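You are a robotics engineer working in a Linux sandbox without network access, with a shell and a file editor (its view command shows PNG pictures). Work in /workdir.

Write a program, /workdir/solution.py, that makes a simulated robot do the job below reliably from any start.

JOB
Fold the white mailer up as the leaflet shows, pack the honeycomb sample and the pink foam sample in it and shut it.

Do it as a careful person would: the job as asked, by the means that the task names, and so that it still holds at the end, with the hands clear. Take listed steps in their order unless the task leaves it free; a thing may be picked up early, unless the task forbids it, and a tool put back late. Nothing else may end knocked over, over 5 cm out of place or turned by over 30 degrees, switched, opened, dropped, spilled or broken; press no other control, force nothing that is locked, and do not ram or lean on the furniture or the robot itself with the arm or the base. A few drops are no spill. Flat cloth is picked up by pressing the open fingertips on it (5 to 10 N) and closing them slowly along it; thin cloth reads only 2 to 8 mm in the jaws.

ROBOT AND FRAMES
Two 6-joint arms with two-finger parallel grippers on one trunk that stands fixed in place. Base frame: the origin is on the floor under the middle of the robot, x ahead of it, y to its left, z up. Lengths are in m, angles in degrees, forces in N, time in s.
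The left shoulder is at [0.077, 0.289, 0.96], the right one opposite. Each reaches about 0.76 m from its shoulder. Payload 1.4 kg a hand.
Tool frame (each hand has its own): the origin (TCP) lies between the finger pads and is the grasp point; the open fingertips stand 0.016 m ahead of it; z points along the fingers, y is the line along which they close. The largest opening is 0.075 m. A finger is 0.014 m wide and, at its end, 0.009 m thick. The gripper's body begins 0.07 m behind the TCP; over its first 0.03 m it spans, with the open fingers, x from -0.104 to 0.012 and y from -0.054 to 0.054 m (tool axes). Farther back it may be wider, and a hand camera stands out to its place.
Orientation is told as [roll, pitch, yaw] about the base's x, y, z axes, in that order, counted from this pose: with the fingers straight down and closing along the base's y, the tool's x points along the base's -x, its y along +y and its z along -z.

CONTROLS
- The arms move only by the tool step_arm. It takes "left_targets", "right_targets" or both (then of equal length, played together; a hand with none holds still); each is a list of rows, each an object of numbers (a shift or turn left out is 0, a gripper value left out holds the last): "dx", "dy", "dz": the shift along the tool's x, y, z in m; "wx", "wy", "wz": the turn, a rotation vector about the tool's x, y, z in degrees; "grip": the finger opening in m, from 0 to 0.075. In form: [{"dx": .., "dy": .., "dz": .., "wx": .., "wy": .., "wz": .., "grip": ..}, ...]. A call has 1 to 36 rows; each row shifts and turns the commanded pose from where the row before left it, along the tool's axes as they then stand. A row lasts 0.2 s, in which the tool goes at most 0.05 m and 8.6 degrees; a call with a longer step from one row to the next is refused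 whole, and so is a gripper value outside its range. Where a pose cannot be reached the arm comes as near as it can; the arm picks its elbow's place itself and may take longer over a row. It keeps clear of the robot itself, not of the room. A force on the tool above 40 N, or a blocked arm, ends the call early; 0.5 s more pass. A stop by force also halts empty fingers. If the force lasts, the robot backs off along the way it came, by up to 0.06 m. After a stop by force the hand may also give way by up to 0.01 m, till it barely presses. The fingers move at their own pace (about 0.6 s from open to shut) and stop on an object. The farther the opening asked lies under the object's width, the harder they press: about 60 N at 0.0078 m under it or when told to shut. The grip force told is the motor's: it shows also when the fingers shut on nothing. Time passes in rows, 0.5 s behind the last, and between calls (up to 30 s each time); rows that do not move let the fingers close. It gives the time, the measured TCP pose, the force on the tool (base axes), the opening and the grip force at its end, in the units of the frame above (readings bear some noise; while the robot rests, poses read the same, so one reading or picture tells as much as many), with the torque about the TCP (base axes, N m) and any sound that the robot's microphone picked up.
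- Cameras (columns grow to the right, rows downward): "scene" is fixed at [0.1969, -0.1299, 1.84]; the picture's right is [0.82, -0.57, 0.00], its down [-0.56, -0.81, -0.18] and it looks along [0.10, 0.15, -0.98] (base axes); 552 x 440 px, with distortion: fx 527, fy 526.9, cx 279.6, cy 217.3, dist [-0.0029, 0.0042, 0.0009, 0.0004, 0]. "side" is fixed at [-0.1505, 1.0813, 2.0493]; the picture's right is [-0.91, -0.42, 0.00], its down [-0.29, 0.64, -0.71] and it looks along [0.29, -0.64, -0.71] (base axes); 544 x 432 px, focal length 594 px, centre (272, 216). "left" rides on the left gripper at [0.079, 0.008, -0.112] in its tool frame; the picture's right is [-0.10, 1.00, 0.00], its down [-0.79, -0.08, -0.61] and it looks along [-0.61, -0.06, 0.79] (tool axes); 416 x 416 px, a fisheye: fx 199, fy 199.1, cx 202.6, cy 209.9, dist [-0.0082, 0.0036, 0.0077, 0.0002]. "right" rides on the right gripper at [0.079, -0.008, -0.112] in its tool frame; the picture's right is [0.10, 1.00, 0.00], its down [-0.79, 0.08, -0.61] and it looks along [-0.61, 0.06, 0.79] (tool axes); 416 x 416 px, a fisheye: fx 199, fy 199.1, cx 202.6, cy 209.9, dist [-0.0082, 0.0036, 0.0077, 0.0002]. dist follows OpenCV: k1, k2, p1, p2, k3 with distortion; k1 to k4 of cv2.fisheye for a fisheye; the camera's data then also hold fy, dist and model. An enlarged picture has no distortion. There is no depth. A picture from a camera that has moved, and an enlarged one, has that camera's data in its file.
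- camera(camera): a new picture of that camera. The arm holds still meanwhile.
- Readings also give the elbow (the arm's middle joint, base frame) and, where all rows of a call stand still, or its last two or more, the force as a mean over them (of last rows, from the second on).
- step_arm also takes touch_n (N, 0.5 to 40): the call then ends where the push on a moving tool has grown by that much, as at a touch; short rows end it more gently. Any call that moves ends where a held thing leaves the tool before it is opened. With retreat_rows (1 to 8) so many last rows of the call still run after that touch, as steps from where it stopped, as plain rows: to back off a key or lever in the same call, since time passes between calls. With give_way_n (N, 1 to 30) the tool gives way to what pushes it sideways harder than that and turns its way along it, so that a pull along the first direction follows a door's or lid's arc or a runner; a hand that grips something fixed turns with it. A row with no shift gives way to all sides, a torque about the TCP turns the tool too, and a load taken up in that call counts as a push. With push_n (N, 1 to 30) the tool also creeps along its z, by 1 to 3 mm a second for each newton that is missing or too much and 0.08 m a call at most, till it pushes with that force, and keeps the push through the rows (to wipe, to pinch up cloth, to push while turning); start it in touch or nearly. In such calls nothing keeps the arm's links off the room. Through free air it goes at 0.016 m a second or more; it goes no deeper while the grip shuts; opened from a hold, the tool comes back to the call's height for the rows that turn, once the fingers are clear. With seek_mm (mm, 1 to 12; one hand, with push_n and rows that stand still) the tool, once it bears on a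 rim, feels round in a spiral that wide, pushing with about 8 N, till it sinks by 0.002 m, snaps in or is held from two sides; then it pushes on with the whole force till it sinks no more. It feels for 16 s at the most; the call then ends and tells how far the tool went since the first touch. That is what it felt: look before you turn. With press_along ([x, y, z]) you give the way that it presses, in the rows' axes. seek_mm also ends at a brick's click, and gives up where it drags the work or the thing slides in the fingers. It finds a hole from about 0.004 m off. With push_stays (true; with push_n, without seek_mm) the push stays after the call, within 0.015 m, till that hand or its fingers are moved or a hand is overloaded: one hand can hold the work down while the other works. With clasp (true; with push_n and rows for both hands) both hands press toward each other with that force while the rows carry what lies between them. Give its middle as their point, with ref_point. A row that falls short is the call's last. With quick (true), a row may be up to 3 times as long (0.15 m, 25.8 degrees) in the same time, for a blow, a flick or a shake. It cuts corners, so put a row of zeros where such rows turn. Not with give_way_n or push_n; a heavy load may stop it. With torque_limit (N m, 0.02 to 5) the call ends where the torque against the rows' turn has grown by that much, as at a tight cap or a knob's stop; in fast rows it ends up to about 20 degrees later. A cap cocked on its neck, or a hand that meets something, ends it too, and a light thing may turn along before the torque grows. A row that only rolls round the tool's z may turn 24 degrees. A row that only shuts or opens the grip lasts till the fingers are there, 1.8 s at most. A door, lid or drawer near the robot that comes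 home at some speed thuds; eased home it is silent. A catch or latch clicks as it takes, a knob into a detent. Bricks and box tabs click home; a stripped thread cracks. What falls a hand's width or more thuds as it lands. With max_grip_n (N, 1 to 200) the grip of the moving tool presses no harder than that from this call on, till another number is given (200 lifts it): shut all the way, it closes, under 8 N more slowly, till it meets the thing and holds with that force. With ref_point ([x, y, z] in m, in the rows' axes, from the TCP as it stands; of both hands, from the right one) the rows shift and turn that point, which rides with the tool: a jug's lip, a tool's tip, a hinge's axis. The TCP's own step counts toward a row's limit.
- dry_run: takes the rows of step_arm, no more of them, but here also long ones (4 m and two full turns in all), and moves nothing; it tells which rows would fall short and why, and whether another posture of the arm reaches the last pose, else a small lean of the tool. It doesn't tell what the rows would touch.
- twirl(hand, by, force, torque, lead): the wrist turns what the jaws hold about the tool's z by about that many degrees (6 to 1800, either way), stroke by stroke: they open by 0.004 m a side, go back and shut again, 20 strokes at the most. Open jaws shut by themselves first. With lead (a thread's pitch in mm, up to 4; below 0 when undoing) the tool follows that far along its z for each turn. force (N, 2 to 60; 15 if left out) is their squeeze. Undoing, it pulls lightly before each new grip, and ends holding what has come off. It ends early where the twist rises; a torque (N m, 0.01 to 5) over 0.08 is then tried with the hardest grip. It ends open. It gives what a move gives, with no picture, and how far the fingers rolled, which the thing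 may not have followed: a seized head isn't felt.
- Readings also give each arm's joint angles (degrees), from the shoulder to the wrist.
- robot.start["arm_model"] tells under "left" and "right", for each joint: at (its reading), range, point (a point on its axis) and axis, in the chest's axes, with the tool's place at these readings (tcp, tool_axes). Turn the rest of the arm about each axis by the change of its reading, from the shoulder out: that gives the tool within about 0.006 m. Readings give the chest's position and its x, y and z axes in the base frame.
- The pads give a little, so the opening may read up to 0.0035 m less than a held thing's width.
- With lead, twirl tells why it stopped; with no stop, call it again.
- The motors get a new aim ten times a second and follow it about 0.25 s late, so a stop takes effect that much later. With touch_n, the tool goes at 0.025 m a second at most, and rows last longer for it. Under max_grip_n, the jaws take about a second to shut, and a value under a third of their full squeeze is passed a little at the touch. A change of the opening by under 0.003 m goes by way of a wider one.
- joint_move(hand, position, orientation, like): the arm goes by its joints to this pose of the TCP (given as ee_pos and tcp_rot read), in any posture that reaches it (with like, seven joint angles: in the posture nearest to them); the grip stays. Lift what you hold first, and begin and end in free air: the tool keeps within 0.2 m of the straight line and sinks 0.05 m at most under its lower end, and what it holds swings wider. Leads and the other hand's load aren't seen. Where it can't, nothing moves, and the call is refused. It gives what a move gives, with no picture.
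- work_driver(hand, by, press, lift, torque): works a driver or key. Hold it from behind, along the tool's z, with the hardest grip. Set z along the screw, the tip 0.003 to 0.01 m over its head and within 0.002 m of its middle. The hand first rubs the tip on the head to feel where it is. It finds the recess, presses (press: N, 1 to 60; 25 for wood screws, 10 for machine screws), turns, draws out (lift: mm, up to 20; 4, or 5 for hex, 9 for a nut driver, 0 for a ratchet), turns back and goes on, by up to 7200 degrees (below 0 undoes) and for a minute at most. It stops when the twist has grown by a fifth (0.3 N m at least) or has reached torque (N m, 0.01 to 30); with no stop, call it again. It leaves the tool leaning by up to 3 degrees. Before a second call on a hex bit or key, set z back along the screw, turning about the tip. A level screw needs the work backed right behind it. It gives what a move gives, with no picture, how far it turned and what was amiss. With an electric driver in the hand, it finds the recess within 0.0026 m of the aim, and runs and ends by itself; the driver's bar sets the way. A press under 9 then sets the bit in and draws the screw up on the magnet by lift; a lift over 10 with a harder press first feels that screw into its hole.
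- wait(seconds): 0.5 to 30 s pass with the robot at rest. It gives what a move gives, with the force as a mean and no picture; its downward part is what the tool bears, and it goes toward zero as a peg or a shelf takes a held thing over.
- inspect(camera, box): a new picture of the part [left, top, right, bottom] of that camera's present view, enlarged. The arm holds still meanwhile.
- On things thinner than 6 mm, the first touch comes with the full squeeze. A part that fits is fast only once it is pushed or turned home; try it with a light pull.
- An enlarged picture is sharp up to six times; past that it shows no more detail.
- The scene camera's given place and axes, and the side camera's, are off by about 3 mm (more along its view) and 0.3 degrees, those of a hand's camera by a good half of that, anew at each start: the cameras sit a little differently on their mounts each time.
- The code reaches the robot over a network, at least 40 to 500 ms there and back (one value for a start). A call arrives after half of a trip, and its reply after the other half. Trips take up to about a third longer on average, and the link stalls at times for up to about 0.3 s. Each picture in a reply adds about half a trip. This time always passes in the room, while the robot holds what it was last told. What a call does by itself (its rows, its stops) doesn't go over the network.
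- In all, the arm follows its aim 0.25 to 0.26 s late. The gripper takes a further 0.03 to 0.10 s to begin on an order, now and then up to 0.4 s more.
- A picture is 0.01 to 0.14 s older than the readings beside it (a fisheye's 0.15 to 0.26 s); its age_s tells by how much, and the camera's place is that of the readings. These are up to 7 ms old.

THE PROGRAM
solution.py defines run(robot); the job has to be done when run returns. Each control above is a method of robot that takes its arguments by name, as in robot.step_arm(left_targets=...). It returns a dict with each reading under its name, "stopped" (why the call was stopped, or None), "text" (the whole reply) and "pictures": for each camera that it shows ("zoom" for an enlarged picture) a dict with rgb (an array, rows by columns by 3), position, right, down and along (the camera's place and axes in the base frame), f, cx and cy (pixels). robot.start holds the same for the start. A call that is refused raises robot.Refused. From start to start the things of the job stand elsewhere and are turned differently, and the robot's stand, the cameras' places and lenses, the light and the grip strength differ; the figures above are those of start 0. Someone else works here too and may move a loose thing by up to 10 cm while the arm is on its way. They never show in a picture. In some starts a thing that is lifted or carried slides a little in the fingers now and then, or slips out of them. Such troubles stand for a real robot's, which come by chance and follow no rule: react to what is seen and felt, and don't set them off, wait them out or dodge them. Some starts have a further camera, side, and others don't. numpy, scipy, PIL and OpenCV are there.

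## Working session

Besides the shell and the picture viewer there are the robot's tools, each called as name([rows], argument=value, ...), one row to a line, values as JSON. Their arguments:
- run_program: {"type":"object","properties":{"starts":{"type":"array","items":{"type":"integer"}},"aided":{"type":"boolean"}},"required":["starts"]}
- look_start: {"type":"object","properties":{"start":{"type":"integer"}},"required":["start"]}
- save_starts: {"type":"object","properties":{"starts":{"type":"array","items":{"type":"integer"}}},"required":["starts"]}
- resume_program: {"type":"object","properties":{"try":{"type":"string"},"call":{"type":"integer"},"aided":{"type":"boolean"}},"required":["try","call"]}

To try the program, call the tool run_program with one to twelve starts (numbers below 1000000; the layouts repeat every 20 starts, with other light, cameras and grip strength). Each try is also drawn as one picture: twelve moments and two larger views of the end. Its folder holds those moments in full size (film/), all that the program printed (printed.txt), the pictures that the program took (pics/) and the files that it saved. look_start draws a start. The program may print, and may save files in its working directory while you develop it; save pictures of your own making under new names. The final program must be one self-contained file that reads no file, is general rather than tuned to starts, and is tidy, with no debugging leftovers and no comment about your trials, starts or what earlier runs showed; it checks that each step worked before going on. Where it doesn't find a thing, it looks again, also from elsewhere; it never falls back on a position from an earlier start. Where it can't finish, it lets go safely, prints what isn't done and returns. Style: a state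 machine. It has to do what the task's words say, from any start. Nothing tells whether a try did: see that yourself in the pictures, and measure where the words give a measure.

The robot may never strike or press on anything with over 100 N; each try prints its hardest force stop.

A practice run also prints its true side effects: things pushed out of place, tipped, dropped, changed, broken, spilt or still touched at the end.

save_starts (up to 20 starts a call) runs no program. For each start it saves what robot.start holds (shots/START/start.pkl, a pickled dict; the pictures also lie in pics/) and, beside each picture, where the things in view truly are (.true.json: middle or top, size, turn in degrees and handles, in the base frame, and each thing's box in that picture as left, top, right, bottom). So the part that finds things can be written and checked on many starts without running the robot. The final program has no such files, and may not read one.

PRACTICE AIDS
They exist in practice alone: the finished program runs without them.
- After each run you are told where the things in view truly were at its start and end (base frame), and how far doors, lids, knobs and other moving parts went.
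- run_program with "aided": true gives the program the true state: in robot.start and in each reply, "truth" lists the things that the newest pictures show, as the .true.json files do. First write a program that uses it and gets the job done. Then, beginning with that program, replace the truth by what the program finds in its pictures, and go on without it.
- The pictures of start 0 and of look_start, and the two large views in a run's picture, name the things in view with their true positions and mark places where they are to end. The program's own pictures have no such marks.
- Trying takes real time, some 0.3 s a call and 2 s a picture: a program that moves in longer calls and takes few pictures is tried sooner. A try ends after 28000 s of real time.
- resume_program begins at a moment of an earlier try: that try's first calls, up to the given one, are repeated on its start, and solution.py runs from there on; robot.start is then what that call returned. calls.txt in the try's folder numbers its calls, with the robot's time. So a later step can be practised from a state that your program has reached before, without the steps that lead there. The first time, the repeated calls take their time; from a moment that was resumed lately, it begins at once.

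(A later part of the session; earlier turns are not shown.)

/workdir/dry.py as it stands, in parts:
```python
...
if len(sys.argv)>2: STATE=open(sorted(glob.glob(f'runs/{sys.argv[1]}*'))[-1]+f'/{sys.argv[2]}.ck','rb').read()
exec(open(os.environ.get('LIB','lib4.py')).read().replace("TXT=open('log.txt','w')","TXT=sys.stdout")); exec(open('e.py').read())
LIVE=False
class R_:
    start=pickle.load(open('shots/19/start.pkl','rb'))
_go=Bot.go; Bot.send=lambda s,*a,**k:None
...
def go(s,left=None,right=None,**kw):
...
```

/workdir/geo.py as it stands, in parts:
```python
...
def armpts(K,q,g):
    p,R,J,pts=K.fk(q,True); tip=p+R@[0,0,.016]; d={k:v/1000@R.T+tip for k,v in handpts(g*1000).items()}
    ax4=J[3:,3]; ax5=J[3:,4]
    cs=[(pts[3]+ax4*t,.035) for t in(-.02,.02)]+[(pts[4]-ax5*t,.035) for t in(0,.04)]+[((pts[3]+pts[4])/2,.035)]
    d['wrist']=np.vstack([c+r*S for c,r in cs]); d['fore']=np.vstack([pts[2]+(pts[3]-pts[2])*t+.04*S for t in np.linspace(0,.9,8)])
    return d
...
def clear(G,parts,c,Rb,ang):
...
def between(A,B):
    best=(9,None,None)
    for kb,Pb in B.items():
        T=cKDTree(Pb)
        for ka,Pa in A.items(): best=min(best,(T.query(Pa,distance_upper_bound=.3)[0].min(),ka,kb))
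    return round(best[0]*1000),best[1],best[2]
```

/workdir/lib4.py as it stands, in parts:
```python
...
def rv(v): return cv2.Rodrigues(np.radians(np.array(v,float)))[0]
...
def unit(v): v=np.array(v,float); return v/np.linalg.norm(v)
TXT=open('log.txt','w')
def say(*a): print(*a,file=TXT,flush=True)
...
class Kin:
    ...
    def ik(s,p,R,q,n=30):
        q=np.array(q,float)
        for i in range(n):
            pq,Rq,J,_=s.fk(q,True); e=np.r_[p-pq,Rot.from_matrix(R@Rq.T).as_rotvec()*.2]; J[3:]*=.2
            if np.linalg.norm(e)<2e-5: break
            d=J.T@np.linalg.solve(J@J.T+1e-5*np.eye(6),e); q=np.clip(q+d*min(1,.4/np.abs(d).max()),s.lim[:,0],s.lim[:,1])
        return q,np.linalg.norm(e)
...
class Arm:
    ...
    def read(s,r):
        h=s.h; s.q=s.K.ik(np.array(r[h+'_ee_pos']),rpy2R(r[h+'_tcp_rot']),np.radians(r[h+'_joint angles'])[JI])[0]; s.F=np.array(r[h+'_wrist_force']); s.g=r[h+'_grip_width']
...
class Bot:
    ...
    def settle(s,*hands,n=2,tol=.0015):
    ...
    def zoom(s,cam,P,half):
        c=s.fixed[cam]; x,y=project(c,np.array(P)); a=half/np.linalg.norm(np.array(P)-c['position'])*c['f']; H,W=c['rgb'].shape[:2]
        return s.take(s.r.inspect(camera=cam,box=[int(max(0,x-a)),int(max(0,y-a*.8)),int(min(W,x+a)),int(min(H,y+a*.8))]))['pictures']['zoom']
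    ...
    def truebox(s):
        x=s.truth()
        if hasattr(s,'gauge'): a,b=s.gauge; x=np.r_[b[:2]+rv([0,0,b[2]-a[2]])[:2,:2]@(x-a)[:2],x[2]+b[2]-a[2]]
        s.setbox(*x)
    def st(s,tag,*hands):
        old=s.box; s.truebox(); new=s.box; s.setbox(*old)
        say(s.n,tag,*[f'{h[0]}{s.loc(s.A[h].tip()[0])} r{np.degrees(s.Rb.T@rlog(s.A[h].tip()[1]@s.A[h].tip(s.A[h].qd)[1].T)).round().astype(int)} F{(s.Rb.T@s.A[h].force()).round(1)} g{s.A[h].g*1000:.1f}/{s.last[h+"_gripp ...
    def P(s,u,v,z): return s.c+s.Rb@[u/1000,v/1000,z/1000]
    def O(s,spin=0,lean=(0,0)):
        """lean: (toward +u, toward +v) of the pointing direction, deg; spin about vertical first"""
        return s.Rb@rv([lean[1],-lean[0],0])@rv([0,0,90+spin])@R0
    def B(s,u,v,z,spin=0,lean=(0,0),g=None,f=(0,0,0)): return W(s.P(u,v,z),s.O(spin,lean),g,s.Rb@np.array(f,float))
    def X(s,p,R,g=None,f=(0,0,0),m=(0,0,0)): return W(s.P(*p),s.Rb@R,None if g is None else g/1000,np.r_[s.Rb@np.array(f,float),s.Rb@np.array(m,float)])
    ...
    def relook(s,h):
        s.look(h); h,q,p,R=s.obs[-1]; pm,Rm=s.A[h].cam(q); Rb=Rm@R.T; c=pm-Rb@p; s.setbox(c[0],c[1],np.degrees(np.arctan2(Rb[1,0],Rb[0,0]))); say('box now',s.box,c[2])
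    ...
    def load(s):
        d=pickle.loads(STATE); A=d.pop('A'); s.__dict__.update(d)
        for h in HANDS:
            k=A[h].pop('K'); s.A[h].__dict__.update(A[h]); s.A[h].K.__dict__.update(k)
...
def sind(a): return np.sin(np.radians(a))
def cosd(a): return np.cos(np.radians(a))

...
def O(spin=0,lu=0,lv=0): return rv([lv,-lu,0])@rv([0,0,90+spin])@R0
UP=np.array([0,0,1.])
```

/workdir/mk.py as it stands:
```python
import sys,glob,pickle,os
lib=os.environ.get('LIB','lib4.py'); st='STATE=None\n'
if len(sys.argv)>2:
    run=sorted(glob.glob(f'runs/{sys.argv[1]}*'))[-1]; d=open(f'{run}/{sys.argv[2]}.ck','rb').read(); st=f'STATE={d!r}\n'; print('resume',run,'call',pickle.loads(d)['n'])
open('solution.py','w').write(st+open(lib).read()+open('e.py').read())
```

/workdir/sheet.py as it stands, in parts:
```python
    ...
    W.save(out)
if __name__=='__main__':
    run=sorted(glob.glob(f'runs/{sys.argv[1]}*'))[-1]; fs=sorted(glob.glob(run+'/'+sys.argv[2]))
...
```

```bash
cd /workdir && cat > e.py <<'E'
I=np.interp
def pry(b,h,name,o,e,R,L,d,N=5,P=14,M=.12,top=60,S=3):
    o=np.array(o,float); e=np.array(e,float); ax=np.cross(e,UP); a=d+9
    def at(psi,g,z=0,P=0,M=0,cmd=None,side=0):
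        T=rv(ax*psi); piv=o-a*e+UP*(2.8+z); c=piv+T@e*(g/2+9); f=-P*UP-side*e
        return b.X(c,T@R,g if cmd is None else cmd,f,np.cross((piv-c)/1000,f)+M*ax)
    b.ang={}; b.go(**{h:[at(-2,75,50),at(-2,75,8)]},v=.03,w=8,hold=3); b.go(**{h:[at(-2,75,0,P,-.2)]},v=.004,hold=3); b.st('down',h)
    b.go(**{h:[at(-2,L+d,0,P,-.15,L+d-14,S)]},hold=6,max_grip_n=N); b.st('squeezed',h)
    for th in(0,4,8,12,16,20,25,35,45,55,65,72):
        p=np.array([a+L*cosd(th),L*sind(th)-1.4]); psi=np.degrees(np.arctan2(p[1],p[0])); g=np.linalg.norm(p)-9
        if psi>top: break
        b.ang={name:th}; b.go(**{h:[at(psi,g,0,P,M*min(1,th/10),L+d-24,S*I(th,[20,40],[1,0]))]},w=2); b.st(th,h); last=psi
        if LIVE and b.A[h].g*1000<L+d-20: break
    b.zoom('side',b.P(*o),.15)
    b.go(**{h:[at(last,75,0,P)]},hold=3); b.st('open',h); b.ang={name:25}; b.go(**{h:[at(last,75,4),at(last,75,60),at(0,75,100)]},w=8); b.st('rest',h)
def run(robot):
    b=Bot(robot)
    b.go(left=[b.B(-150,0,120,0,(20,0))],right=[b.B(200,0,150,0,(-20,0))],v=.04,w=8,hold=5); b.relook('left')
    pry(b,'left','innerL',(-160,22,0),(-1,0,0),O(0),62,7); b.truebox()
    b.go(left=[b.B(-250,0,200,0,(0,0))],right=[b.B(100,-60,120,SP,(-20,0))],v=.04,w=8,hold=5)
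    pry(b,'right','front',(50,-51.5,0),(0,-1,0),O(SP,LU),59.2,8,N=7,M=.3,S=4)
import os
SP=int(os.environ.get('SP',90)); LU=int(os.environ.get('LU',-10))
E
for sp in 90 -90; do for lu in 0 -15; do echo $sp $lu; SP=$sp LU=$lu ALL=1 python3 dry.py 020 base | grep -v '|' | cut -c1-200 | tail -17 | awk 'NR%3==1'; done; done
```

```text
90 0
12 {'r': '3..3 85..85 74..74 -35..-35'}  
   ! ik short right 63.3 [ 54.  92.   2.  85.  62. -43.]
12 {'r': '2..2 85..85 57..57 -48..-48'} r.f/table=-14@0 
   ! ik short right 137.0 [ 49.  94.   2.  85.  50. -59.]
15 {'r': '2..2 85..85 50..50 -58..-58'} r.f/table=-20@0 
   ! ik short right 330.1 [ 64. 118.   2.  85.  89. -27.]
90 -15
12 {'r': '58..58 51..51 69..69 -32..-32'}  
   ! ik short right 33.3 [ 51.  81.  24.  77.  54. -40.]
12 {'r': '2..2 85..85 48..48 -44..-44'} r.f/table=-6@0 
   ! ik short right 98.2 [ 46.  96.   2.  85.  40. -54.]
15 {'r': '2..2 85..85 40..40 -54..-54'} r.f/table=-16@0 
   ! ik short right 346.0 [ 61. 118.   2.  85.  81. -29.]
-90 0
12 {'r': '61..61 65..65 75..75 117..117'}  
   ! ik short right 89.5 [ 48.  94.   2.  85.  66. 117.]
12 {'r': '24..24 82..82 62..62 117..117'}  
   ! ik short right 138.6 [ 43.  95.   2.  85.  54. 116.]
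15 {'r': '2..2 85..85 54..54 116..116'}  
   ! ik short right 343.9 [ 56. 118.   2.  85.  81. 117.]
-90 -15
12 {'r': '85..85 40..40 66..66 117..117'}  
   ! ik short right 59.1 [ 45.  64.  63.  64.  55. 117.]
12 {'r': '46..46 80..80 50..50 117..117'}  
   ! ik short right 88.0 [ 41.  98.   2.  85.  44. 117.]
15 {'r': '24..24 85..85 43..43 117..117'}  
   ! ik short right 333.0 [ 51. 118.   2.  85.  69. 117.]
```

```bash
cd /workdir && cat > k1.py <<'E'
import geo,pickle,sys,numpy as np,itertools
STATE=None
exec(open('lib4.py').read().replace("TXT=open('log.txt','w')","TXT=sys.stdout"))
st=pickle.load(open('shots/19/start.pkl','rb')); KK={h:Kin(st,h) for h in HANDS}
def ok(h,box,p,R,q=None,g=.03):
    c=np.array([box[0],box[1],.74]); Rb=rv([0,0,box[2]]); K=KK[h]; R=Rb@R; P=c+Rb@np.array(p)/1000-R@TIP
    for q0 in([q] if q is not None else [np.radians([(0 if h=='left' else 40),35,95,45,90,a]) for a in(0,80,-80)]):
        q,e=K.ik(P,R,q0,30)
        if e<1e-4:
            d=np.degrees(q); m=min(np.degrees(np.minimum(q-K.lim[:,0],K.lim[:,1]-q))[3:].min(),d[2]-25,172-d[2])
            pts=geo.armpts(K,q,g); s=min(np.maximum(Q[:,0]-.169,Q[:,2]-.845).min() for Q in pts.values())
            if m>5 and s>0.005: return q
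    return None
def rng(h,box,o,e,R):
    o=np.array(o,float); e=np.array(e,float); ax=np.cross(e,UP); out=[]
    for sg in(-1,1):
        q=None; last=None
        for psi in range(0,71,5):
            T=rv(ax*psi*sg); p=o+T@UP*30 if 0 else o+rv(ax*(psi*sg+90))@e*30
            q=ok(h,box,p,T@R,q)
            if q is None: break
            last=psi*sg
        out.append(last)
    return out
if __name__=='__main__':
  for box in[(.32,.17,-90),(.38,.17,-90),(.32,.17,-75),(.38,.17,-75),(.32,.17,-60),(.38,.17,-60),(.38,.1,-75),(.32,.1,-90)]:
    for h,u in(('left',50),('left',0),('right',60)):
        print(box,h,u,[(sp,lu,rng(h,box,(u,-51.5,0),(0,-1,0),O(sp,lu))) for sp in((-90,90) if h=='left' else (90,)) for lu in((0,20) if h=='left' else (0,-20))])
E
python3 k1.py
```

```text
(0.32, 0.17, -90) left 50 [(-90, 0, [-20, 40]), (-90, 20, [-20, 50]), (90, 0, [None, None]), (90, 20, [-5, 55])]
(0.32, 0.17, -90) left 0 [(-90, 0, [-20, 45]), (-90, 20, [-20, 50]), (90, 0, [0, 45]), (90, 20, [-15, 55])]
(0.32, 0.17, -90) right 60 [(90, 0, [-20, 10]), (90, -20, [-20, 35])]
(0.38, 0.17, -90) left 50 [(-90, 0, [-45, 30]), (-90, 20, [-45, 40]), (90, 0, [None, None]), (90, 20, [-30, 45])]
(0.38, 0.17, -90) left 0 [(-90, 0, [-45, 35]), (-90, 20, [-30, 40]), (90, 0, [-20, 35]), (90, 20, [-25, 45])]
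(0.38, 0.17, -90) right 60 [(90, 0, [None, None]), (90, -20, [-45, 20])]
(0.32, 0.17, -75) left 50 [(-90, 0, [-25, 45]), (-90, 20, [-25, 55]), (90, 0, [None, None]), (90, 20, [None, None])]
(0.32, 0.17, -75) left 0 [(-90, 0, [-20, 45]), (-90, 20, [-20, 55]), (90, 0, [None, None]), (90, 20, [None, None])]
(0.32, 0.17, -75) right 60 [(90, 0, [-20, 10]), (90, -20, [-25, 25])]
(0.38, 0.17, -75) left 50 [(-90, 0, [-50, 35]), (-90, 20, [-45, 45]), (90, 0, [None, None]), (90, 20, [None, None])]
(0.38, 0.17, -75) left 0 [(-90, 0, [-45, 35]), (-90, 20, [-45, 45]), (90, 0, [None, None]), (90, 20, [None, None])]
(0.38, 0.17, -75) right 60 [(90, 0, [-45, 0]), (90, -20, [-50, 15])]
(0.32, 0.17, -60) left 50 [(-90, 0, [-35, 50]), (-90, 20, [-25, 65]), (90, 0, [None, None]), (90, 20, [None, None])]
(0.32, 0.17, -60) left 0 [(-90, 0, [-25, 55]), (-90, 20, [-10, 65]), (90, 0, [None, None]), (90, 20, [None, None])]
(0.32, 0.17, -60) right 60 [(90, 0, [-20, 5]), (90, -20, [-30, 15])]
(0.38, 0.17, -60) left 50 [(-90, 0, [-65, 35]), (-90, 20, [-50, 55]), (90, 0, [None, None]), (90, 20, [None, None])]
(0.38, 0.17, -60) left 0 [(-90, 0, [-45, 40]), (-90, 20, [-45, 55]), (90, 0, [None, None]), (90, 20, [None, None])]
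(0.38, 0.17, -60) right 60 [(90, 0, [-50, 0]), (90, -20, [-55, 5])]
(0.38, 0.1, -75) left 50 [(-90, 0, [-50, 30]), (-90, 20, [-45, 45]), (90, 0, [None, None]), (90, 20, [None, None])]
(0.38, 0.1, -75) left 0 [(-90, 0, [-45, 35]), (-90, 20, [-45, 50]), (90, 0, [None, None]), (90, 20, [None, None])]
(0.38, 0.1, -75) right 60 [(90, 0, [-45, 15]), (90, -20, [-50, 25])]
(0.32, 0.1, -90) left 50 [(-90, 0, [-20, 35]), (-90, 20, [-20, 50]), (90, 0, [None, None]), (90, 20, [None, None])]
(0.32, 0.1, -90) left 0 [(-90, 0, [-20, 40]), (-90, 20, [-20, 50]), (90, 0, [None, None]), (90, 20, [None, None])]
(0.32, 0.1, -90) right 60 [(90, 0, [-20, 25]), (90, -20, [-20, 45])]
```

```bash
cd /workdir && python3 - <<'E'
s=open('e.py').read()
i=s.index("    b.go(left=[b.B(-250")
s=s[:i]+"""    b.go(left=[b.B(-100,-60,120,-90,(20,0))],v=.04,w=8,hold=5)
    pry(b,'left','front',(-25,-51.5,0),(0,-1,0),O(-90,20),59.2,8,N=7,M=.3,S=4,top=42)
"""
open('e.py','w').write(s)
E
python3 dry.py 020 base | grep -v '|' | cut -c1-200 | head; python3 mk.py 020 base
```

```text
resume runs/020_start19 call 36
```

resume_program(try="020_start19", call=36, aided=true)

```text
start 19: the program ran to its end; ended at 109 s after 23 calls; force stops 0; side effects: none; picture: runs/026_start19/film.png
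truly, at the start (base frame, m): white mailer middle [0.319, 0.122, 0.741], turned -91.0 degrees; honeycomb sample middle [0.42, -0.144, 0.749], turned 72.0 degrees; white mailer inside top [0.323, 0.122, 0.743], turned -91.0 degrees; pink foam sample middle [0.605, -0.082, 0.748], turned 38.0 degrees; white mailer front wall middle [0.238, 0.123, 0.741], turned to -0.0 degrees (shut 90.0, open 0.0); white mailer back wall middle [0.4, 0.121, 0.741], turned to -0.0 degrees (shut 90.0, open 0.0); white mailer left outer wall middle [0.32, 0.25, 0.741], turned to -0.0 degrees (shut 90.0, open 0.0); white mailer left front ear middle [0.241, 0.24, 0.741], turned to -0.0 degrees (shut 90.0, open 0.0); white mailer right outer wall middle [0.318, -0.006, 0.741], turned to -0.0 degrees (shut 90.0, open 0.0); white mailer left back ear middle [0.4, 0.238, 0.741], turned to 0.0 degrees (shut 90.0, open 0.0); white mailer right front ear middle [0.238, 0.005, 0.741], turned to -0.0 degrees (shut 90.0, open 0.0); white mailer left wall top middle [0.321, 0.283, 0.741], turned to -0.0 degrees (shut 90.0, open 0.0); white mailer right back ear middle [0.397, 0.004, 0.741], turned to 0.0 degrees (shut 90.0, open 0.0); white mailer right wall top middle [0.317, -0.039, 0.741], turned to -0.0 degrees (shut 90.0, open 0.0); white mailer lid middle [0.48, 0.12, 0.741], turned to -0.0 degrees (shut 90.0, open 0.0); white mailer left inner wall middle [0.321, 0.315, 0.741], turned to -0.0 degrees (shut 90.0, open 0.0)
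truly, at the end (base frame, m): white mailer middle [0.382, 0.173, 0.742], turned -90.0 degrees; honeycomb sample middle [0.42, -0.144, 0.749], turned 72.0 degrees; white mailer inside top [0.386, 0.173, 0.743], turned -90.0 degrees; pink foam sample middle [0.605, -0.082, 0.748], turned 38.0 degrees; white mailer front wall middle [0.301, 0.173, 0.742], turned to 0.7 degrees (shut 90.0, open 0.0); white mailer left front ear middle [0.301, 0.29, 0.742], turned to 0.0 degrees (shut 90.0, open 0.0); white mailer right inner wall middle [0.383, -0.02, 0.742], turned to -0.0 degrees (shut 90.0, open 0.0); white mailer right wall top middle [0.383, 0.012, 0.742], turned to 0.6 degrees (shut 90.0, open 0.0); white mailer left outer wall middle [0.381, 0.301, 0.742], turned to 0.2 degrees (shut 90.0, open 0.0); white mailer right outer wall middle [0.383, 0.045, 0.742], turned to 0.0 degrees (shut 90.0, open 0.0); white mailer right front ear middle [0.303, 0.055, 0.742], turned to 0.1 degrees (shut 90.0, open 0.0); white mailer left wall top middle [0.381, 0.334, 0.742], turned to 0.8 degrees (shut 90.0, open 0.0); white mailer back wall middle [0.463, 0.174, 0.742], turned to -0.0 degrees (shut 90.0, open 0.0); white mailer right back ear middle [0.462, 0.056, 0.742], turned to 0.1 degrees (shut 90.0, open 0.0); white mailer left inner wall middle [0.381, 0.366, 0.742], turned to 0.3 degrees (shut 90.0, open 0.0); white mailer left back ear middle [0.461, 0.291, 0.742], turned to 0.1 degrees (shut 90.0, open 0.0)
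truly, parts that move: white mailer front wall turns from 90 (shut) to 0 (open) degrees: -0 at the start, -0 to 4.8 on the way, 0.7 at the end; white mailer back wall turns from 90 (shut) to 0 (open) degrees: -0 at the start, -0 to -0 on the way, -0 at the end; white mailer left outer wall turns from 90 (shut) to 0 (open) degrees: -0 at the start, -0.1 to 0.2 on the way, 0.2 at the end; white mailer left front ear turns from 90 (shut) to 0 (open) degrees: -0 at the start, -0 to -0 on the way, 0 at the end; white mailer right outer wall turns from 90 (shut) to 0 (open) degrees: -0 at the start, -0 to -0 on the way, 0 at the end; white mailer left back ear turns from 90 (shut) to 0 (open) degrees: 0 at the start, 0 to 0.1 on the way, 0.1 at the end; white mailer right front ear turns from 90 (shut) to 0 (open) degrees: -0 at the start, -0 to 0.1 on the way, 0.1 at the end; white mailer left wall top turns from 90 (shut) to 0 (open) degrees: -0 at the start, -0 to 1.4 on the way, 0.8 at the end
```

```bash
cd /workdir && cat runs/026*/log.txt; ls runs/026*/pics
```

```text
look left 225 0.19 [-1.4 -1.2 -0.4]
box now [  0.3724   0.1689 -90.7865] 0.739547827774279
42 down l[-193.1   17.9   -0.6] r[0 1 0] F[ 1.2 -0.2 11.5] g74.8/0  | box [0.7 2.1] 0.1 
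43 squeezed l[-188.5   18.5   -0. ] r[0 0 0] F[-1.5 -0.1 12.2] g66.5/4  | box [-0.5  2.7] 0.2 
44 0 l[-188.9   18.6    0.4] r[-1  0  0] F[-0.9 -0.2 12.3] g66.5/3  | box [-0.5  2.7] 0.2 
45 4 l[-184.3   18.6    2.3] r[0 0 0] F[-0.1 -0.1 11.6] g51.3/0  | box [-0.9  3.1] 0.4 
46 8 l[-181.8   18.8    3.6] r[ 0 -1  0] F[ 0.3 -0.1 10.6] g45.0/0  | box [-1.2  3.2] 0.3 
48 open l[-197.8   18.5    6.7] r[0 2 0] F[ 0.9 -0.4 10.5] g74.9/0  | box [-0.1  2.7] 0.2 
49 rest l[-189.8   22.2  101.4] r[0 0 0] F[ 0.1 -0.   0. ] g75.0/0  | box [-0.1  2.7] 0.2 
52 down l[-28.  -89.4   1.3] r[-1  1  0] F[-0.3  1.2 13.3] g74.7/0  | box [0. 0.] 0.0 
53 squeezed l[-29.2 -79.8   2.6] r[-1  2  0] F[-1.3 -3.1 17.3] g60.9/6  | box [0. 0.] 0.0 
54 0 l[-28.5 -80.1   3.2] r[-1  1  0] F[-1.  -2.3 15.9] g60.9/6  | box [0. 0.] 0.0 
55 4 l[-28.5 -79.9   5. ] r[-1  1  0] F[-1.  -1.7 15.3] g60.9/6 front=5 | box [0. 0.] 0.0 
56 8 l[-28.1 -73.6   5.9] r[0 1 1] F[-0.8 -0.7 13.5] g46.0/0  | box [ 0.1 -0.6] 0.1 
58 open l[-26.6 -89.6   8.1] r[-2  0  1] F[ 0.   1.9 12.7] g74.8/0  | box [ 0.3 -0.3] 0.0 
59 rest l[-25.3 -80.5 102.7] r[0 0 0] F[-0.1  0.1 -0.2] g75.0/0  | box [ 0.3 -0.3] 0.0 
048_right.json
048_right.png
052_left.json
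052_left.png
061_zoom.json
061_zoom.png
074_zoom.json
074_zoom.png
```

```bash
cd /workdir && cat > e.py <<'E'
I=np.interp
def pry(b,h,name,o,e,R,L,d,N=5,P=14,M=.12,top=60,S=3,z0=0):
    o=np.array(o,float); e=np.array(e,float); ax=np.cross(e,UP); a=d+9; say('pry',name,N,P,S)
    def at(psi,g,z=0,P=0,M=0,cmd=None,side=0,share=0):
        T=rv(ax*psi); piv=o-a*e+UP*(2.8+z+z0); c=piv+T@e*(g/2+9); f=-P*UP-side*e
        return b.X(c,T@R,g if cmd is None else cmd,f,np.cross((piv-c)/1000,f)*(1-2*share)+M*ax)
    b.ang={}; b.go(**{h:[at(-2,75,50),at(-2,75,6)]},v=.03,w=8,hold=3); b.settle(h); b.go(**{h:[at(-2,75,0,3,share=.5)]},v=.004,hold=2); b.go(**{h:[at(-2,75,0,P,share=.35)]},v=.004,hold=3); b.st('down',h)
    b.go(**{h:[at(-2,L+d,0,P,0,L+d-14,S,.3)]},hold=6,max_grip_n=N); b.st('squeezed',h); ok=True
    for th in(0,4,8,12,16,20,25,35,45,55,65,72):
        p=np.array([a+L*cosd(th),L*sind(th)-1.4]); psi=np.degrees(np.arctan2(p[1],p[0])); g=np.linalg.norm(p)-9
        if psi>top: break
        b.ang={name:th}; b.go(**{h:[at(psi,g,0,P,M*min(1,th/10),L+d-24,S*I(th,[20,40],[1,0]))]},w=2); b.st(th,h); last=psi
        if LIVE and b.A[h].g*1000<L+d-15: ok=False; break
    b.zoom('side',b.P(*o),.15)
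    b.go(**{h:[at(last,75,0,P)]},hold=3); b.st('open',h); b.ang={name:25}; b.go(**{h:[at(last,75,4),at(last,75,60),at(0,75,100)]},w=8); b.st('rest',h); b.truebox(); return ok
def run(robot):
    b=Bot(robot)
    b.go(left=[b.B(-150,0,120,0,(20,0))],right=[b.B(200,0,150,0,(-20,0))],v=.04,w=8,hold=5); b.relook('left')
    for N in(9,12,16):
        if pry(b,'left','innerL',(-160,22,0),(-1,0,0),O(0),62,7,N=N,S=4): break
    b.go(left=[b.B(-100,-60,120,-90,(20,0))],v=.04,w=8,hold=5)
    for N in(12,16,22):
        if pry(b,'left','front',(-25,-51.5,0),(0,-1,0),O(-90,0),59.2,9,N=N,M=.3,S=5,top=34): break
E
python3 dry.py 020 base | grep -v '|' | cut -c1-200 | head; python3 mk.py 020 base
```

```text
pry innerL 9 14 4
pry front 12 14 5
resume runs/020_start19 call 36
```

resume_program(try="020_start19", call=36, aided=true)

```text
start 19: the program crashed; ended at 157 s after 52 calls; force stops 1, the hardest at 40 N; side effects: mailer is still touched; picture: runs/027_start19/film.png
truly, at the start (base frame, m): white mailer middle [0.319, 0.122, 0.741], turned -91.0 degrees; honeycomb sample middle [0.42, -0.144, 0.749], turned 72.0 degrees; white mailer inside top [0.323, 0.122, 0.743], turned -91.0 degrees; pink foam sample middle [0.605, -0.082, 0.748], turned 38.0 degrees; white mailer front wall middle [0.238, 0.123, 0.741], turned to -0.0 degrees (shut 90.0, open 0.0); white mailer back wall middle [0.4, 0.121, 0.741], turned to -0.0 degrees (shut 90.0, open 0.0); white mailer left outer wall middle [0.32, 0.25, 0.741], turned to -0.0 degrees (shut 90.0, open 0.0); white mailer left front ear middle [0.241, 0.24, 0.741], turned to -0.0 degrees (shut 90.0, open 0.0); white mailer right outer wall middle [0.318, -0.006, 0.741], turned to -0.0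 degrees (shut 90.0, open 0.0); white mailer left back ear middle [0.4, 0.238, 0.741], turned to 0.0 degrees (shut 90.0, open 0.0); white mailer right front ear middle [0.238, 0.005, 0.741], turned to -0.0 degrees (shut 90.0, open 0.0); white mailer left wall top middle [0.321, 0.283, 0.741], turned to -0.0 degrees (shut 90.0, open 0.0); white mailer right back ear middle [0.397, 0.004, 0.741], turned to 0.0 degrees (shut 90.0, open 0.0); white mailer right wall top middle [0.317, -0.039, 0.741], turned to -0.0 degrees (shut 90.0, open 0.0); white mailer lid middle [0.48, 0.12, 0.741], turned to -0.0 degrees (shut 90.0, open 0.0); white mailer left inner wall middle [0.321, 0.315, 0.741], turned to -0.0 degrees (shut 90.0, open 0.0)
truly, at the end (base frame, m): white mailer middle [0.384, 0.147, 0.741], turned -89.0 degrees; honeycomb sample middle [0.42, -0.144, 0.749], turned 72.0 degrees; white mailer inside top [0.388, 0.147, 0.743], turned -89.0 degrees; pink foam sample middle [0.605, -0.082, 0.748], turned 38.0 degrees; white mailer front wall middle [0.304, 0.146, 0.742], turned to 0.4 degrees (shut 90.0, open 0.0); white mailer left front ear middle [0.304, 0.264, 0.742], turned to 0.0 degrees (shut 90.0, open 0.0); white mailer left outer wall middle [0.383, 0.275, 0.742], turned to 0.4 degrees (shut 90.0, open 0.0); white mailer right front ear middle [0.306, 0.029, 0.742], turned to 0.1 degrees (shut 90.0, open 0.0); white mailer left wall top middle [0.383, 0.308, 0.742], turned to 0.4 degrees (shut 90.0, open 0.0); white mailer back wall middle [0.466, 0.148, 0.742], turned to 0.0 degrees (shut 90.0, open 0.0); white mailer right inner wall middle [0.386, -0.046, 0.742], turned to -0.0 degrees (shut 90.0, open 0.0); white mailer right wall top middle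 [0.386, -0.014, 0.742], turned to 0.6 degrees (shut 90.0, open 0.0); white mailer right outer wall middle [0.386, 0.019, 0.742], turned to 0.1 degrees (shut 90.0, open 0.0); white mailer left back ear middle [0.463, 0.265, 0.742], turned to 0.0 degrees (shut 90.0, open 0.0); white mailer left inner wall middle [0.383, 0.338, 0.751], turned to 16.8 degrees (shut 90.0, open 0.0); white mailer right back ear middle [0.465, 0.03, 0.742], turned to 0.1 degrees (shut 90.0, open 0.0)
truly, parts that move: white mailer front wall turns from 90 (shut) to 0 (open) degrees: -0 at the start, -0 to 0.4 on the way, 0.4 at the end; white mailer back wall turns from 90 (shut) to 0 (open) degrees: -0 at the start, -0 to -0 on the way, 0 at the end; white mailer left outer wall turns from 90 (shut) to 0 (open) degrees: -0 at the start, -0.1 to 0.4 on the way, 0.4 at the end; white mailer left front ear turns from 90 (shut) to 0 (open) degrees: -0 at the start, -0 to -0 on the way, 0 at the end; white mailer right outer wall turns from 90 (shut) to 0 (open) degrees: -0 at the start, -0 to 0.1 on the way, 0.1 at the end; white mailer left back ear turns from 90 (shut) to 0 (open) degrees: 0 at the start, 0 to 0.1 on the way, 0 at the end; white mailer right front ear turns from 90 (shut) to 0 (open) degrees: -0 at the start, -0 to 0.1 on the way, 0.1 at the end; white mailer left wall top turns from 90 (shut) to 0 (open) degrees: -0 at the start, -0.4 to 14.3 on the way, 0.4 at the end
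Traceback (most recent call last):
  File "solution.py", line 336, in run
    if pry(b,'left','front',(-25,-51.5,0),(0,-1,0),O(-90,0),59.2,9,N=N,M=.3,S=5,top=34): break
       ~~~^^^^^^^^^^^^^^^^^^^^^^^^^^^^^^^^^^^^^^^^^^^^^^^^^^^^^^^^^^^^^^^^^^^^^^^^^^^^^
  File "solution.py", line 321, in pry
    b.go(**{h:[at(-2,L+d,0,P,0,L+d-14,S,.3)]},hold=6,max_grip_n=N); b.st('squeezed',h); ok=True
    ~~~~^^^^^^^^^^^^^^^^^^^^^^^^^^^^^^^^^^^^^^^^^^^^^^^^^^^^^^^^^^
  File "solution.py", line 185, in go
    s.send(poses,hold,**kw)
    ~~~~~~^^^^^^^^^^^^^^^^^
  File "solution.py", line 171, in send
    if r['stopped'] or 'out of reach' in r['text']: raise RuntimeError('stopped')
                                                    ^^^^^^^^^^^^^^^^^^^^^^^^^^^^^
RuntimeError: stopped
```

```bash
cd /workdir && cat runs/027*/log.txt; ls runs/027*/pics
```

```text
look left 225 0.18 [-1.6 -1.3 -0.4]
box now [  0.3724   0.1689 -90.8083] 0.7395810110040191
pry innerL 9 14 4
44 down l[-190.5   20.    -0.9] r[0 0 0] F[ 0.7 -0.  12.2] g74.8/0  | box [0.7 2.1] 0.1 
45 squeezed l[-187.5   20.5    0.1] r[0 0 0] F[-3.1  0.  12.5] g66.9/9  | box [-1.1  2.1] 0.1 
46 0 l[-188.2   20.7    0.5] r[0 0 0] F[-1.8  0.  11.9] g66.9/8  | box [-1.1  2.1] 0.1 
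47 4 l[-188.    20.8    2.8] r[0 0 0] F[-1.7 -0.1 11.8] g66.7/8 topL=3 innerL=3 | box [-1.1  2.1] 0.1 
48 8 l[-187.6   20.8    4.8] r[0 0 0] F[-1.7 -0.2 11. ] g66.6/7 topL=5 innerL=5 | box [-0.8  2.1] 0.1 
49 12 l[-187.3   20.7    7. ] r[0 0 0] F[-1.8 -0.3 10.2] g66.8/6 topL=7 innerL=7 | box [-0.8  2.1] 0.1 
50 16 l[-187.2   20.7    9.5] r[0 0 0] F[-2.3 -0.1  9.4] g63.2/7 topL=9 innerL=9 | box [-0.6  2.2] 0.0 
51 20 l[-183.9   19.9   10.8] r[0 0 0] F[-2.2 -0.3  8.5] g61.2/6 topL=10 innerL=10 | box [3.8 3.2] 0.5 
52 25 l[-182.7   20.2   12.5] r[-1 -1  1] F[-1.1 -0.7  9.7] g60.8/6 topL=12 innerL=12 | box [4.1 3.1] 0.4 
53 35 l[-181.    20.    17.7] r[0 0 1] F[ 0.  -0.7  9.1] g59.9/6 topL=14 innerL=20 | box [4.1 3.1] 0.4 
54 45 l[-178.2   20.1   22. ] r[0 0 0] F[ 0.8 -0.5 10.3] g56.9/5 topL=14 innerL=30 | box [4.1 3. ] 0.4 
55 55 l[-175.5   20.    24. ] r[0 0 1] F[-0.6 -0.6  9.8] g50.9/0 innerL=15 | box [7.9 3.4] 0.6 
57 open l[-184.4   20.3   33.5] r[0 2 0] F[-1.   0.3 11.6] g74.1/0 innerL=15 | box [7.7 3.3] 0.5 
58 rest l[-191.4   22.3  101.6] r[0 0 0] F[-0.1 -0.1  0.2] g75.0/0 innerL=15 | box [9.5 3.5] 0.6 
pry innerL 12 14 4
63 down l[-190.8   22.8   -0.8] r[0 0 0] F[ 0.7  0.1 13.1] g75.0/0 innerL=15 | box [0. 0.] 0.0 
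64 squeezed l[-187.    23.9    0.2] r[1 0 0] F[-3.   0.2 13.1] g59.4/8 innerL=16 | box [ 0.6 -0.3] -0.3 
65 0 l[-187.6   23.8    0.8] r[0 0 0] F[-1.6  0.2 13.1] g59.4/8 innerL=17 | box [ 0.6 -0.3] -0.3 
66 4 l[-188.1   23.7    3. ] r[0 1 0] F[-1.6  0.1 12.2] g57.6/8 innerL=21 | box [ 0.6 -0.3] -0.3 
67 8 l[-187.7   24.     4.7] r[0 0 0] F[-1.6  0.  11.7] g57.5/8 topL=2 innerL=24 | box [ 0.8 -0.3] -0.3 
68 12 l[-187.7   23.7    6.9] r[0 1 0] F[-1.8  0.  11.3] g56.1/9 topL=2 innerL=27 | box [ 1.  -0.3] -0.4 
69 16 l[-186.5   22.8    8.8] r[0 1 0] F[-2.   0.1 10.2] g49.8/12 innerL=32 | box [4.  0.1] 0.0 
71 open l[-196.1   21.9   11.4] r[0 2 0] F[ 0.9 -0.1 10.6] g74.3/0 innerL=16 | box [9.9 0.8] 0.4 
72 rest l[-190.5   21.   101.4] r[0 0 0] F[ 0.  -0.1 -0.7] g74.4/0 innerL=16 | box [9.9 0.8] 0.4 
pry innerL 16 14 4
76 down l[-191.    20.9   -0.6] r[0 0 0] F[ 0.7 -0.  13.7] g74.3/0 innerL=16 | box [0. 0.] 0.0 
77 squeezed l[-186.4   22.     0.2] r[0 0 0] F[-2.9  0.1 12.7] g57.0/8 innerL=16 | box [ 2.3 -0.4] -0.2 
78 0 l[-188.    22.2    1. ] r[0 1 0] F[-1.7  0.1 12.3] g53.2/14 innerL=19 | box [ 3.3 -0.4] -0.2 
80 open l[-197.6   22.2    1.2] r[0 2 0] F[ 1.4 -0.  12.8] g75.1/0 innerL=17 | box [ 7.  -0.4] -0.3 
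81 rest l[-192.6   22.2  101.5] r[0 1 0] F[-0.4 -0.1  0.2] g75.1/0 innerL=17 | box [ 7.  -0.4] -0.3 
pry front 12 14 5
87 down l[-25.1 -82.9   0. ] r[-1  0  0] F[ 0.2  0.6 13.7] g75.0/0 innerL=17 | box [ 0. -0.] 0.0 
   ! 88 ['stopped in row 5 (left hand): the force on the tool passed its limit at 40 N (the readings are from after the stop); the commanded pose is now the measured one'] stopped in row 5 (left hand): the force on the tool passed its limit at 40 N (the readings are from after the stop); the commanded pose is now the measured one
048_right.json
048_right.png
052_left.json
052_left.png
073_zoom.json
073_zoom.png
090_zoom.json
090_zoom.png
101_zoom.json
101_zoom.png
```

```bash
cd /workdir && tail -4 runs/027*/calls.txt | cut -c1-900
cat > k2.py <<'E'
exec(open('k1.py').read().split("if __name__")[0])
def parts(h,box,p,R,g=0):
    q=ok(h,box,p,R,g=g); return None if q is None else geo.armpts(KK[h],q,g)
def card(box,P,ang,skipf=True):
    c=np.array([box[0],box[1],.74]); d=geo.clear(globals(),P,c,rv([0,0,box[2]]),ang)
    return min((round(v),k) for k,v in d.items() if not(k[0] in('f+','f-')) and k[1]!='slab')
if __name__=='__main__':
  for box in[(.37,.14,-90),(.43,.12,-90),(.37,.17,-80)]:
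   for lift,hold,s in(('right','left',1),('left','right',-1)):
    out=[]
    Ls=[parts(lift,box,(s*45,-51.5-59*cosd(t)-6,59*sind(t)-(t>60)*10),O(s*90,0,np.interp(t,[15,70],[0,22]))) for t in(0,50,90)]
    if any(l is None for l in Ls): print(box,lift,'lifter fails',[l is None for l in Ls]); continue
    for sp,lu,lv in itertools.product(range(-90,91,30),(25,35,45,55),(-30,-15,0,15)):
        H=parts(hold,box,(-s*5,-18,6),O(sp,s*lu,lv))
        if H is None: continue
        out.append((min(geo.between(l,H) for l in Ls),card(box,H,{'front':90}),sp,lu,lv))
    print(box,lift); [print('   ',o) for o in sorted([o for o in out if o[1][0]>5],reverse=True)[:4]]
E
time python3 k2.py
```

```text
85 152.3 s step_arm
86 153.7 s step_arm
87 155.7 s step_arm
88 157.1 s step_arm
(0.37, 0.14, -90) right
    ((52, 'body', 'body'), (9, ('body', 'bearL')), 90, 25, -30)
    ((48, 'wrist', 'fore'), (16, ('body', 'base')), -60, 45, -30)
    ((46, 'wrist', 'fore'), (29, ('body', 'back')), -60, 35, -30)
    ((45, 'wrist', 'fore'), (43, ('body', 'table')), -60, 25, -30)
(0.37, 0.14, -90) left
    ((61, 'f+', 'f+'), (11, ('body', 'lid')), 30, 45, -30)
    ((55, 'body', 'body'), (16, ('body', 'base')), 60, 45, -30)
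    ((44, 'body', 'body'), (27, ('cam', 'outerR')), 90, 35, -30)
    ((38, 'body', 'cam'), (12, ('cam', 'fearR')), 0, 55, 0)
(0.43, 0.12, -90) right
    ((35, 'wrist', 'fore'), (12, ('cam', 'fearL')), 0, 55, 0)
    ((27, 'wrist', 'cam'), (7, ('body', 'back')), 0, 45, -15)
    ((24, 'wrist', 'fore'), (21, ('cam', 'fearL')), -30, 35, -15)
    ((23, 'wrist', 'fore'), (9, ('body', 'bearL')), 90, 25, -30)
(0.43, 0.12, -90) left
    ((38, 'body', 'cam'), (12, ('cam', 'fearR')), 0, 55, 0)
    ((31, 'body', 'body'), (12, ('cam', 'fearR')), 60, 35, -15)
    ((30, 'body', 'cam'), (7, ('body', 'back')), 0, 45, -15)
    ((23, 'body', 'cam'), (20, ('body', 'fearR')), 0, 45, 0)
(0.37, 0.17, -80) right
    ((57, 'wrist', 'fore'), (11, ('body', 'lid')), -30, 45, -30)
    ((55, 'body', 'body'), (16, ('body', 'base')), -60, 45, -30)
    ((54, 'wrist', 'fore'), (29, ('body', 'back')), -60, 35, -30)
    ((52, 'body', 'body'), (9, ('body', 'bearL')), 90, 25, -30)
(0.37, 0.17, -80) left
    ((38, 'body', 'cam'), (12, ('cam', 'fearR')), 0, 55, 0)
    ((30, 'body', 'cam'), (7, ('body', 'back')), 0, 45, -15)
    ((23, 'body', 'cam'), (20, ('body', 'fearR')), 0, 45, 0)
    ((19, 'body', 'body'), (23, ('cam', 'fearR')), 30, 35, 0)
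real	0m48.444s
user	0m48.360s
sys	0m0.092s
```

```bash
cd /workdir && cat tab.py | head -30; cat > t14.py <<'E'
import json,glob,numpy as np
for i in range(20):
    T={}
    for f in glob.glob(f'shots/{i}/pics/*.true.json'):
        for t in json.load(open(f))['things']: T[t['name']]=t
    m=T['white mailer']; s=f"{i:2d} box {m['centre'][0]:.3f} {m['centre'][1]:.3f} {m['yaw']:.0f} "
    for n in('honeycomb sample','pink foam sample'):
        if n in T:
            t=T[n]; a=np.radians(t['yaw']); s+=f"| {t['centre'][0]:.3f} {t['centre'][1]:.3f} {t['yaw']:4.0f} ymax {t['centre'][1]+.05*abs(np.sin(a))+.027*abs(np.cos(a)):.3f} "
        else: s+='| ?  '
    print(s,[k for k in T if 'mailer' not in k and 'sample' not in k], 'side' if glob.glob(f'shots/{i}/pics/*side.png') else '')
E
python3 t14.py
```

```text
import json,pickle,glob,numpy as np
for i in range(20):
    T={}
    for f in glob.glob(f'shots/{i}/pics/*.true.json'):
        for t in json.load(open(f))['things']: T[t['name']]=t
    d=pickle.load(open(f'shots/{i}/start.pkl','rb'))
    g=lambda n:(T[n]['centre'],T[n]['size'],T[n]['yaw']) if n in T else None
    print(i,g('white mailer'),g('honeycomb sample'),g('pink foam sample'),list(d['pictures']))
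    print('    ',d['left_ee_pos'],d['right_ee_pos'],d['chest position'],d['chest axes'][0],d['pictures']['scene']['position'],d['pictures']['scene']['f'], d['pictures']['left']['f'],d['pictures']['left']['rgb'].shape)
    if i==0: N=set(T)
    N|=set(T)
print(N)
 0 box 0.282 0.130 -78 | 0.477 -0.117 -173 ymax -0.084 | 0.349 -0.198 -133 ymax -0.143  [] side
 1 box 0.375 0.073 -99 | 0.360 -0.284   16 ymax -0.244 | 0.500 -0.159 -178 ymax -0.130  [] side
 2 box 0.472 0.020 -71 | 0.426 -0.273  -38 ymax -0.221 | 0.578 -0.295 -157 ymax -0.251  [] side
 3 box 0.307 0.084 -82 | 0.266 -0.246   96 ymax -0.193 | 0.395 -0.238 -124 ymax -0.181  [] side
 4 box 0.450 0.091 -93 | 0.439 -0.214   53 ymax -0.158 | 0.571 -0.188  -37 ymax -0.136  [] side
 5 box 0.246 0.066 -101 | 0.328 -0.190   29 ymax -0.142 | 0.491 -0.204   88 ymax -0.153  [] side
 6 box 0.373 0.120 -64 | 0.340 -0.236 -135 ymax -0.182 | 0.511 -0.169  -63 ymax -0.112  [] side
 7 box 0.259 0.119 -90 | 0.289 -0.193  -43 ymax -0.139 | 0.453 -0.149  153 ymax -0.102  [] side
 8 box 0.336 0.141 -88 | 0.268 -0.160 -103 ymax -0.105 | 0.372 -0.289  164 ymax -0.249  [] side
 9 box 0.285 0.219 -82 | 0.294 -0.115   53 ymax -0.059 | 0.484 0.035  161 ymax 0.077  ['glue pot', 'rubber stamp'] side
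10 box 0.341 0.286 -58 | 0.454 -0.172   14 ymax -0.134 | 0.319 -0.073   -7 ymax -0.040  [] side
11 box 0.275 0.092 -108 | 0.278 -0.309  -87 ymax -0.258 | 0.494 -0.243   66 ymax -0.186  [] side
12 box 0.370 0.199 -115 | 0.368 -0.232 -121 ymax -0.175 | 0.492 -0.073 -169 ymax -0.037  [] side
13 box 0.280 0.195 -65 | 0.282 -0.213  -83 ymax -0.160 | 0.462 -0.171   97 ymax -0.118  [] side
14 box 0.425 0.027 -117 | 0.448 -0.252   76 ymax -0.197 | 0.561 -0.263   45 ymax -0.209  [] side
15 box 0.373 0.060 -62 | 0.566 -0.186  129 ymax -0.130 | 0.445 -0.225  125 ymax -0.169  [] side
16 box 0.399 0.235 -107 | 0.455 -0.013  161 ymax 0.029 | 0.483 -0.175   93 ymax -0.124  [] side
17 box 0.334 0.203 -83 | 0.384 -0.205 -142 ymax -0.153 | 0.404 -0.075   30 ymax -0.027  ['glue pot'] side
18 box 0.456 0.037 -74 | 0.381 -0.276 -162 ymax -0.235 | 0.539 -0.329  -54 ymax -0.273  [] side
19 box 0.319 0.122 -91 | 0.420 -0.144   72 ymax -0.088 | 0.605 -0.082   38 ymax -0.030  [] side
```

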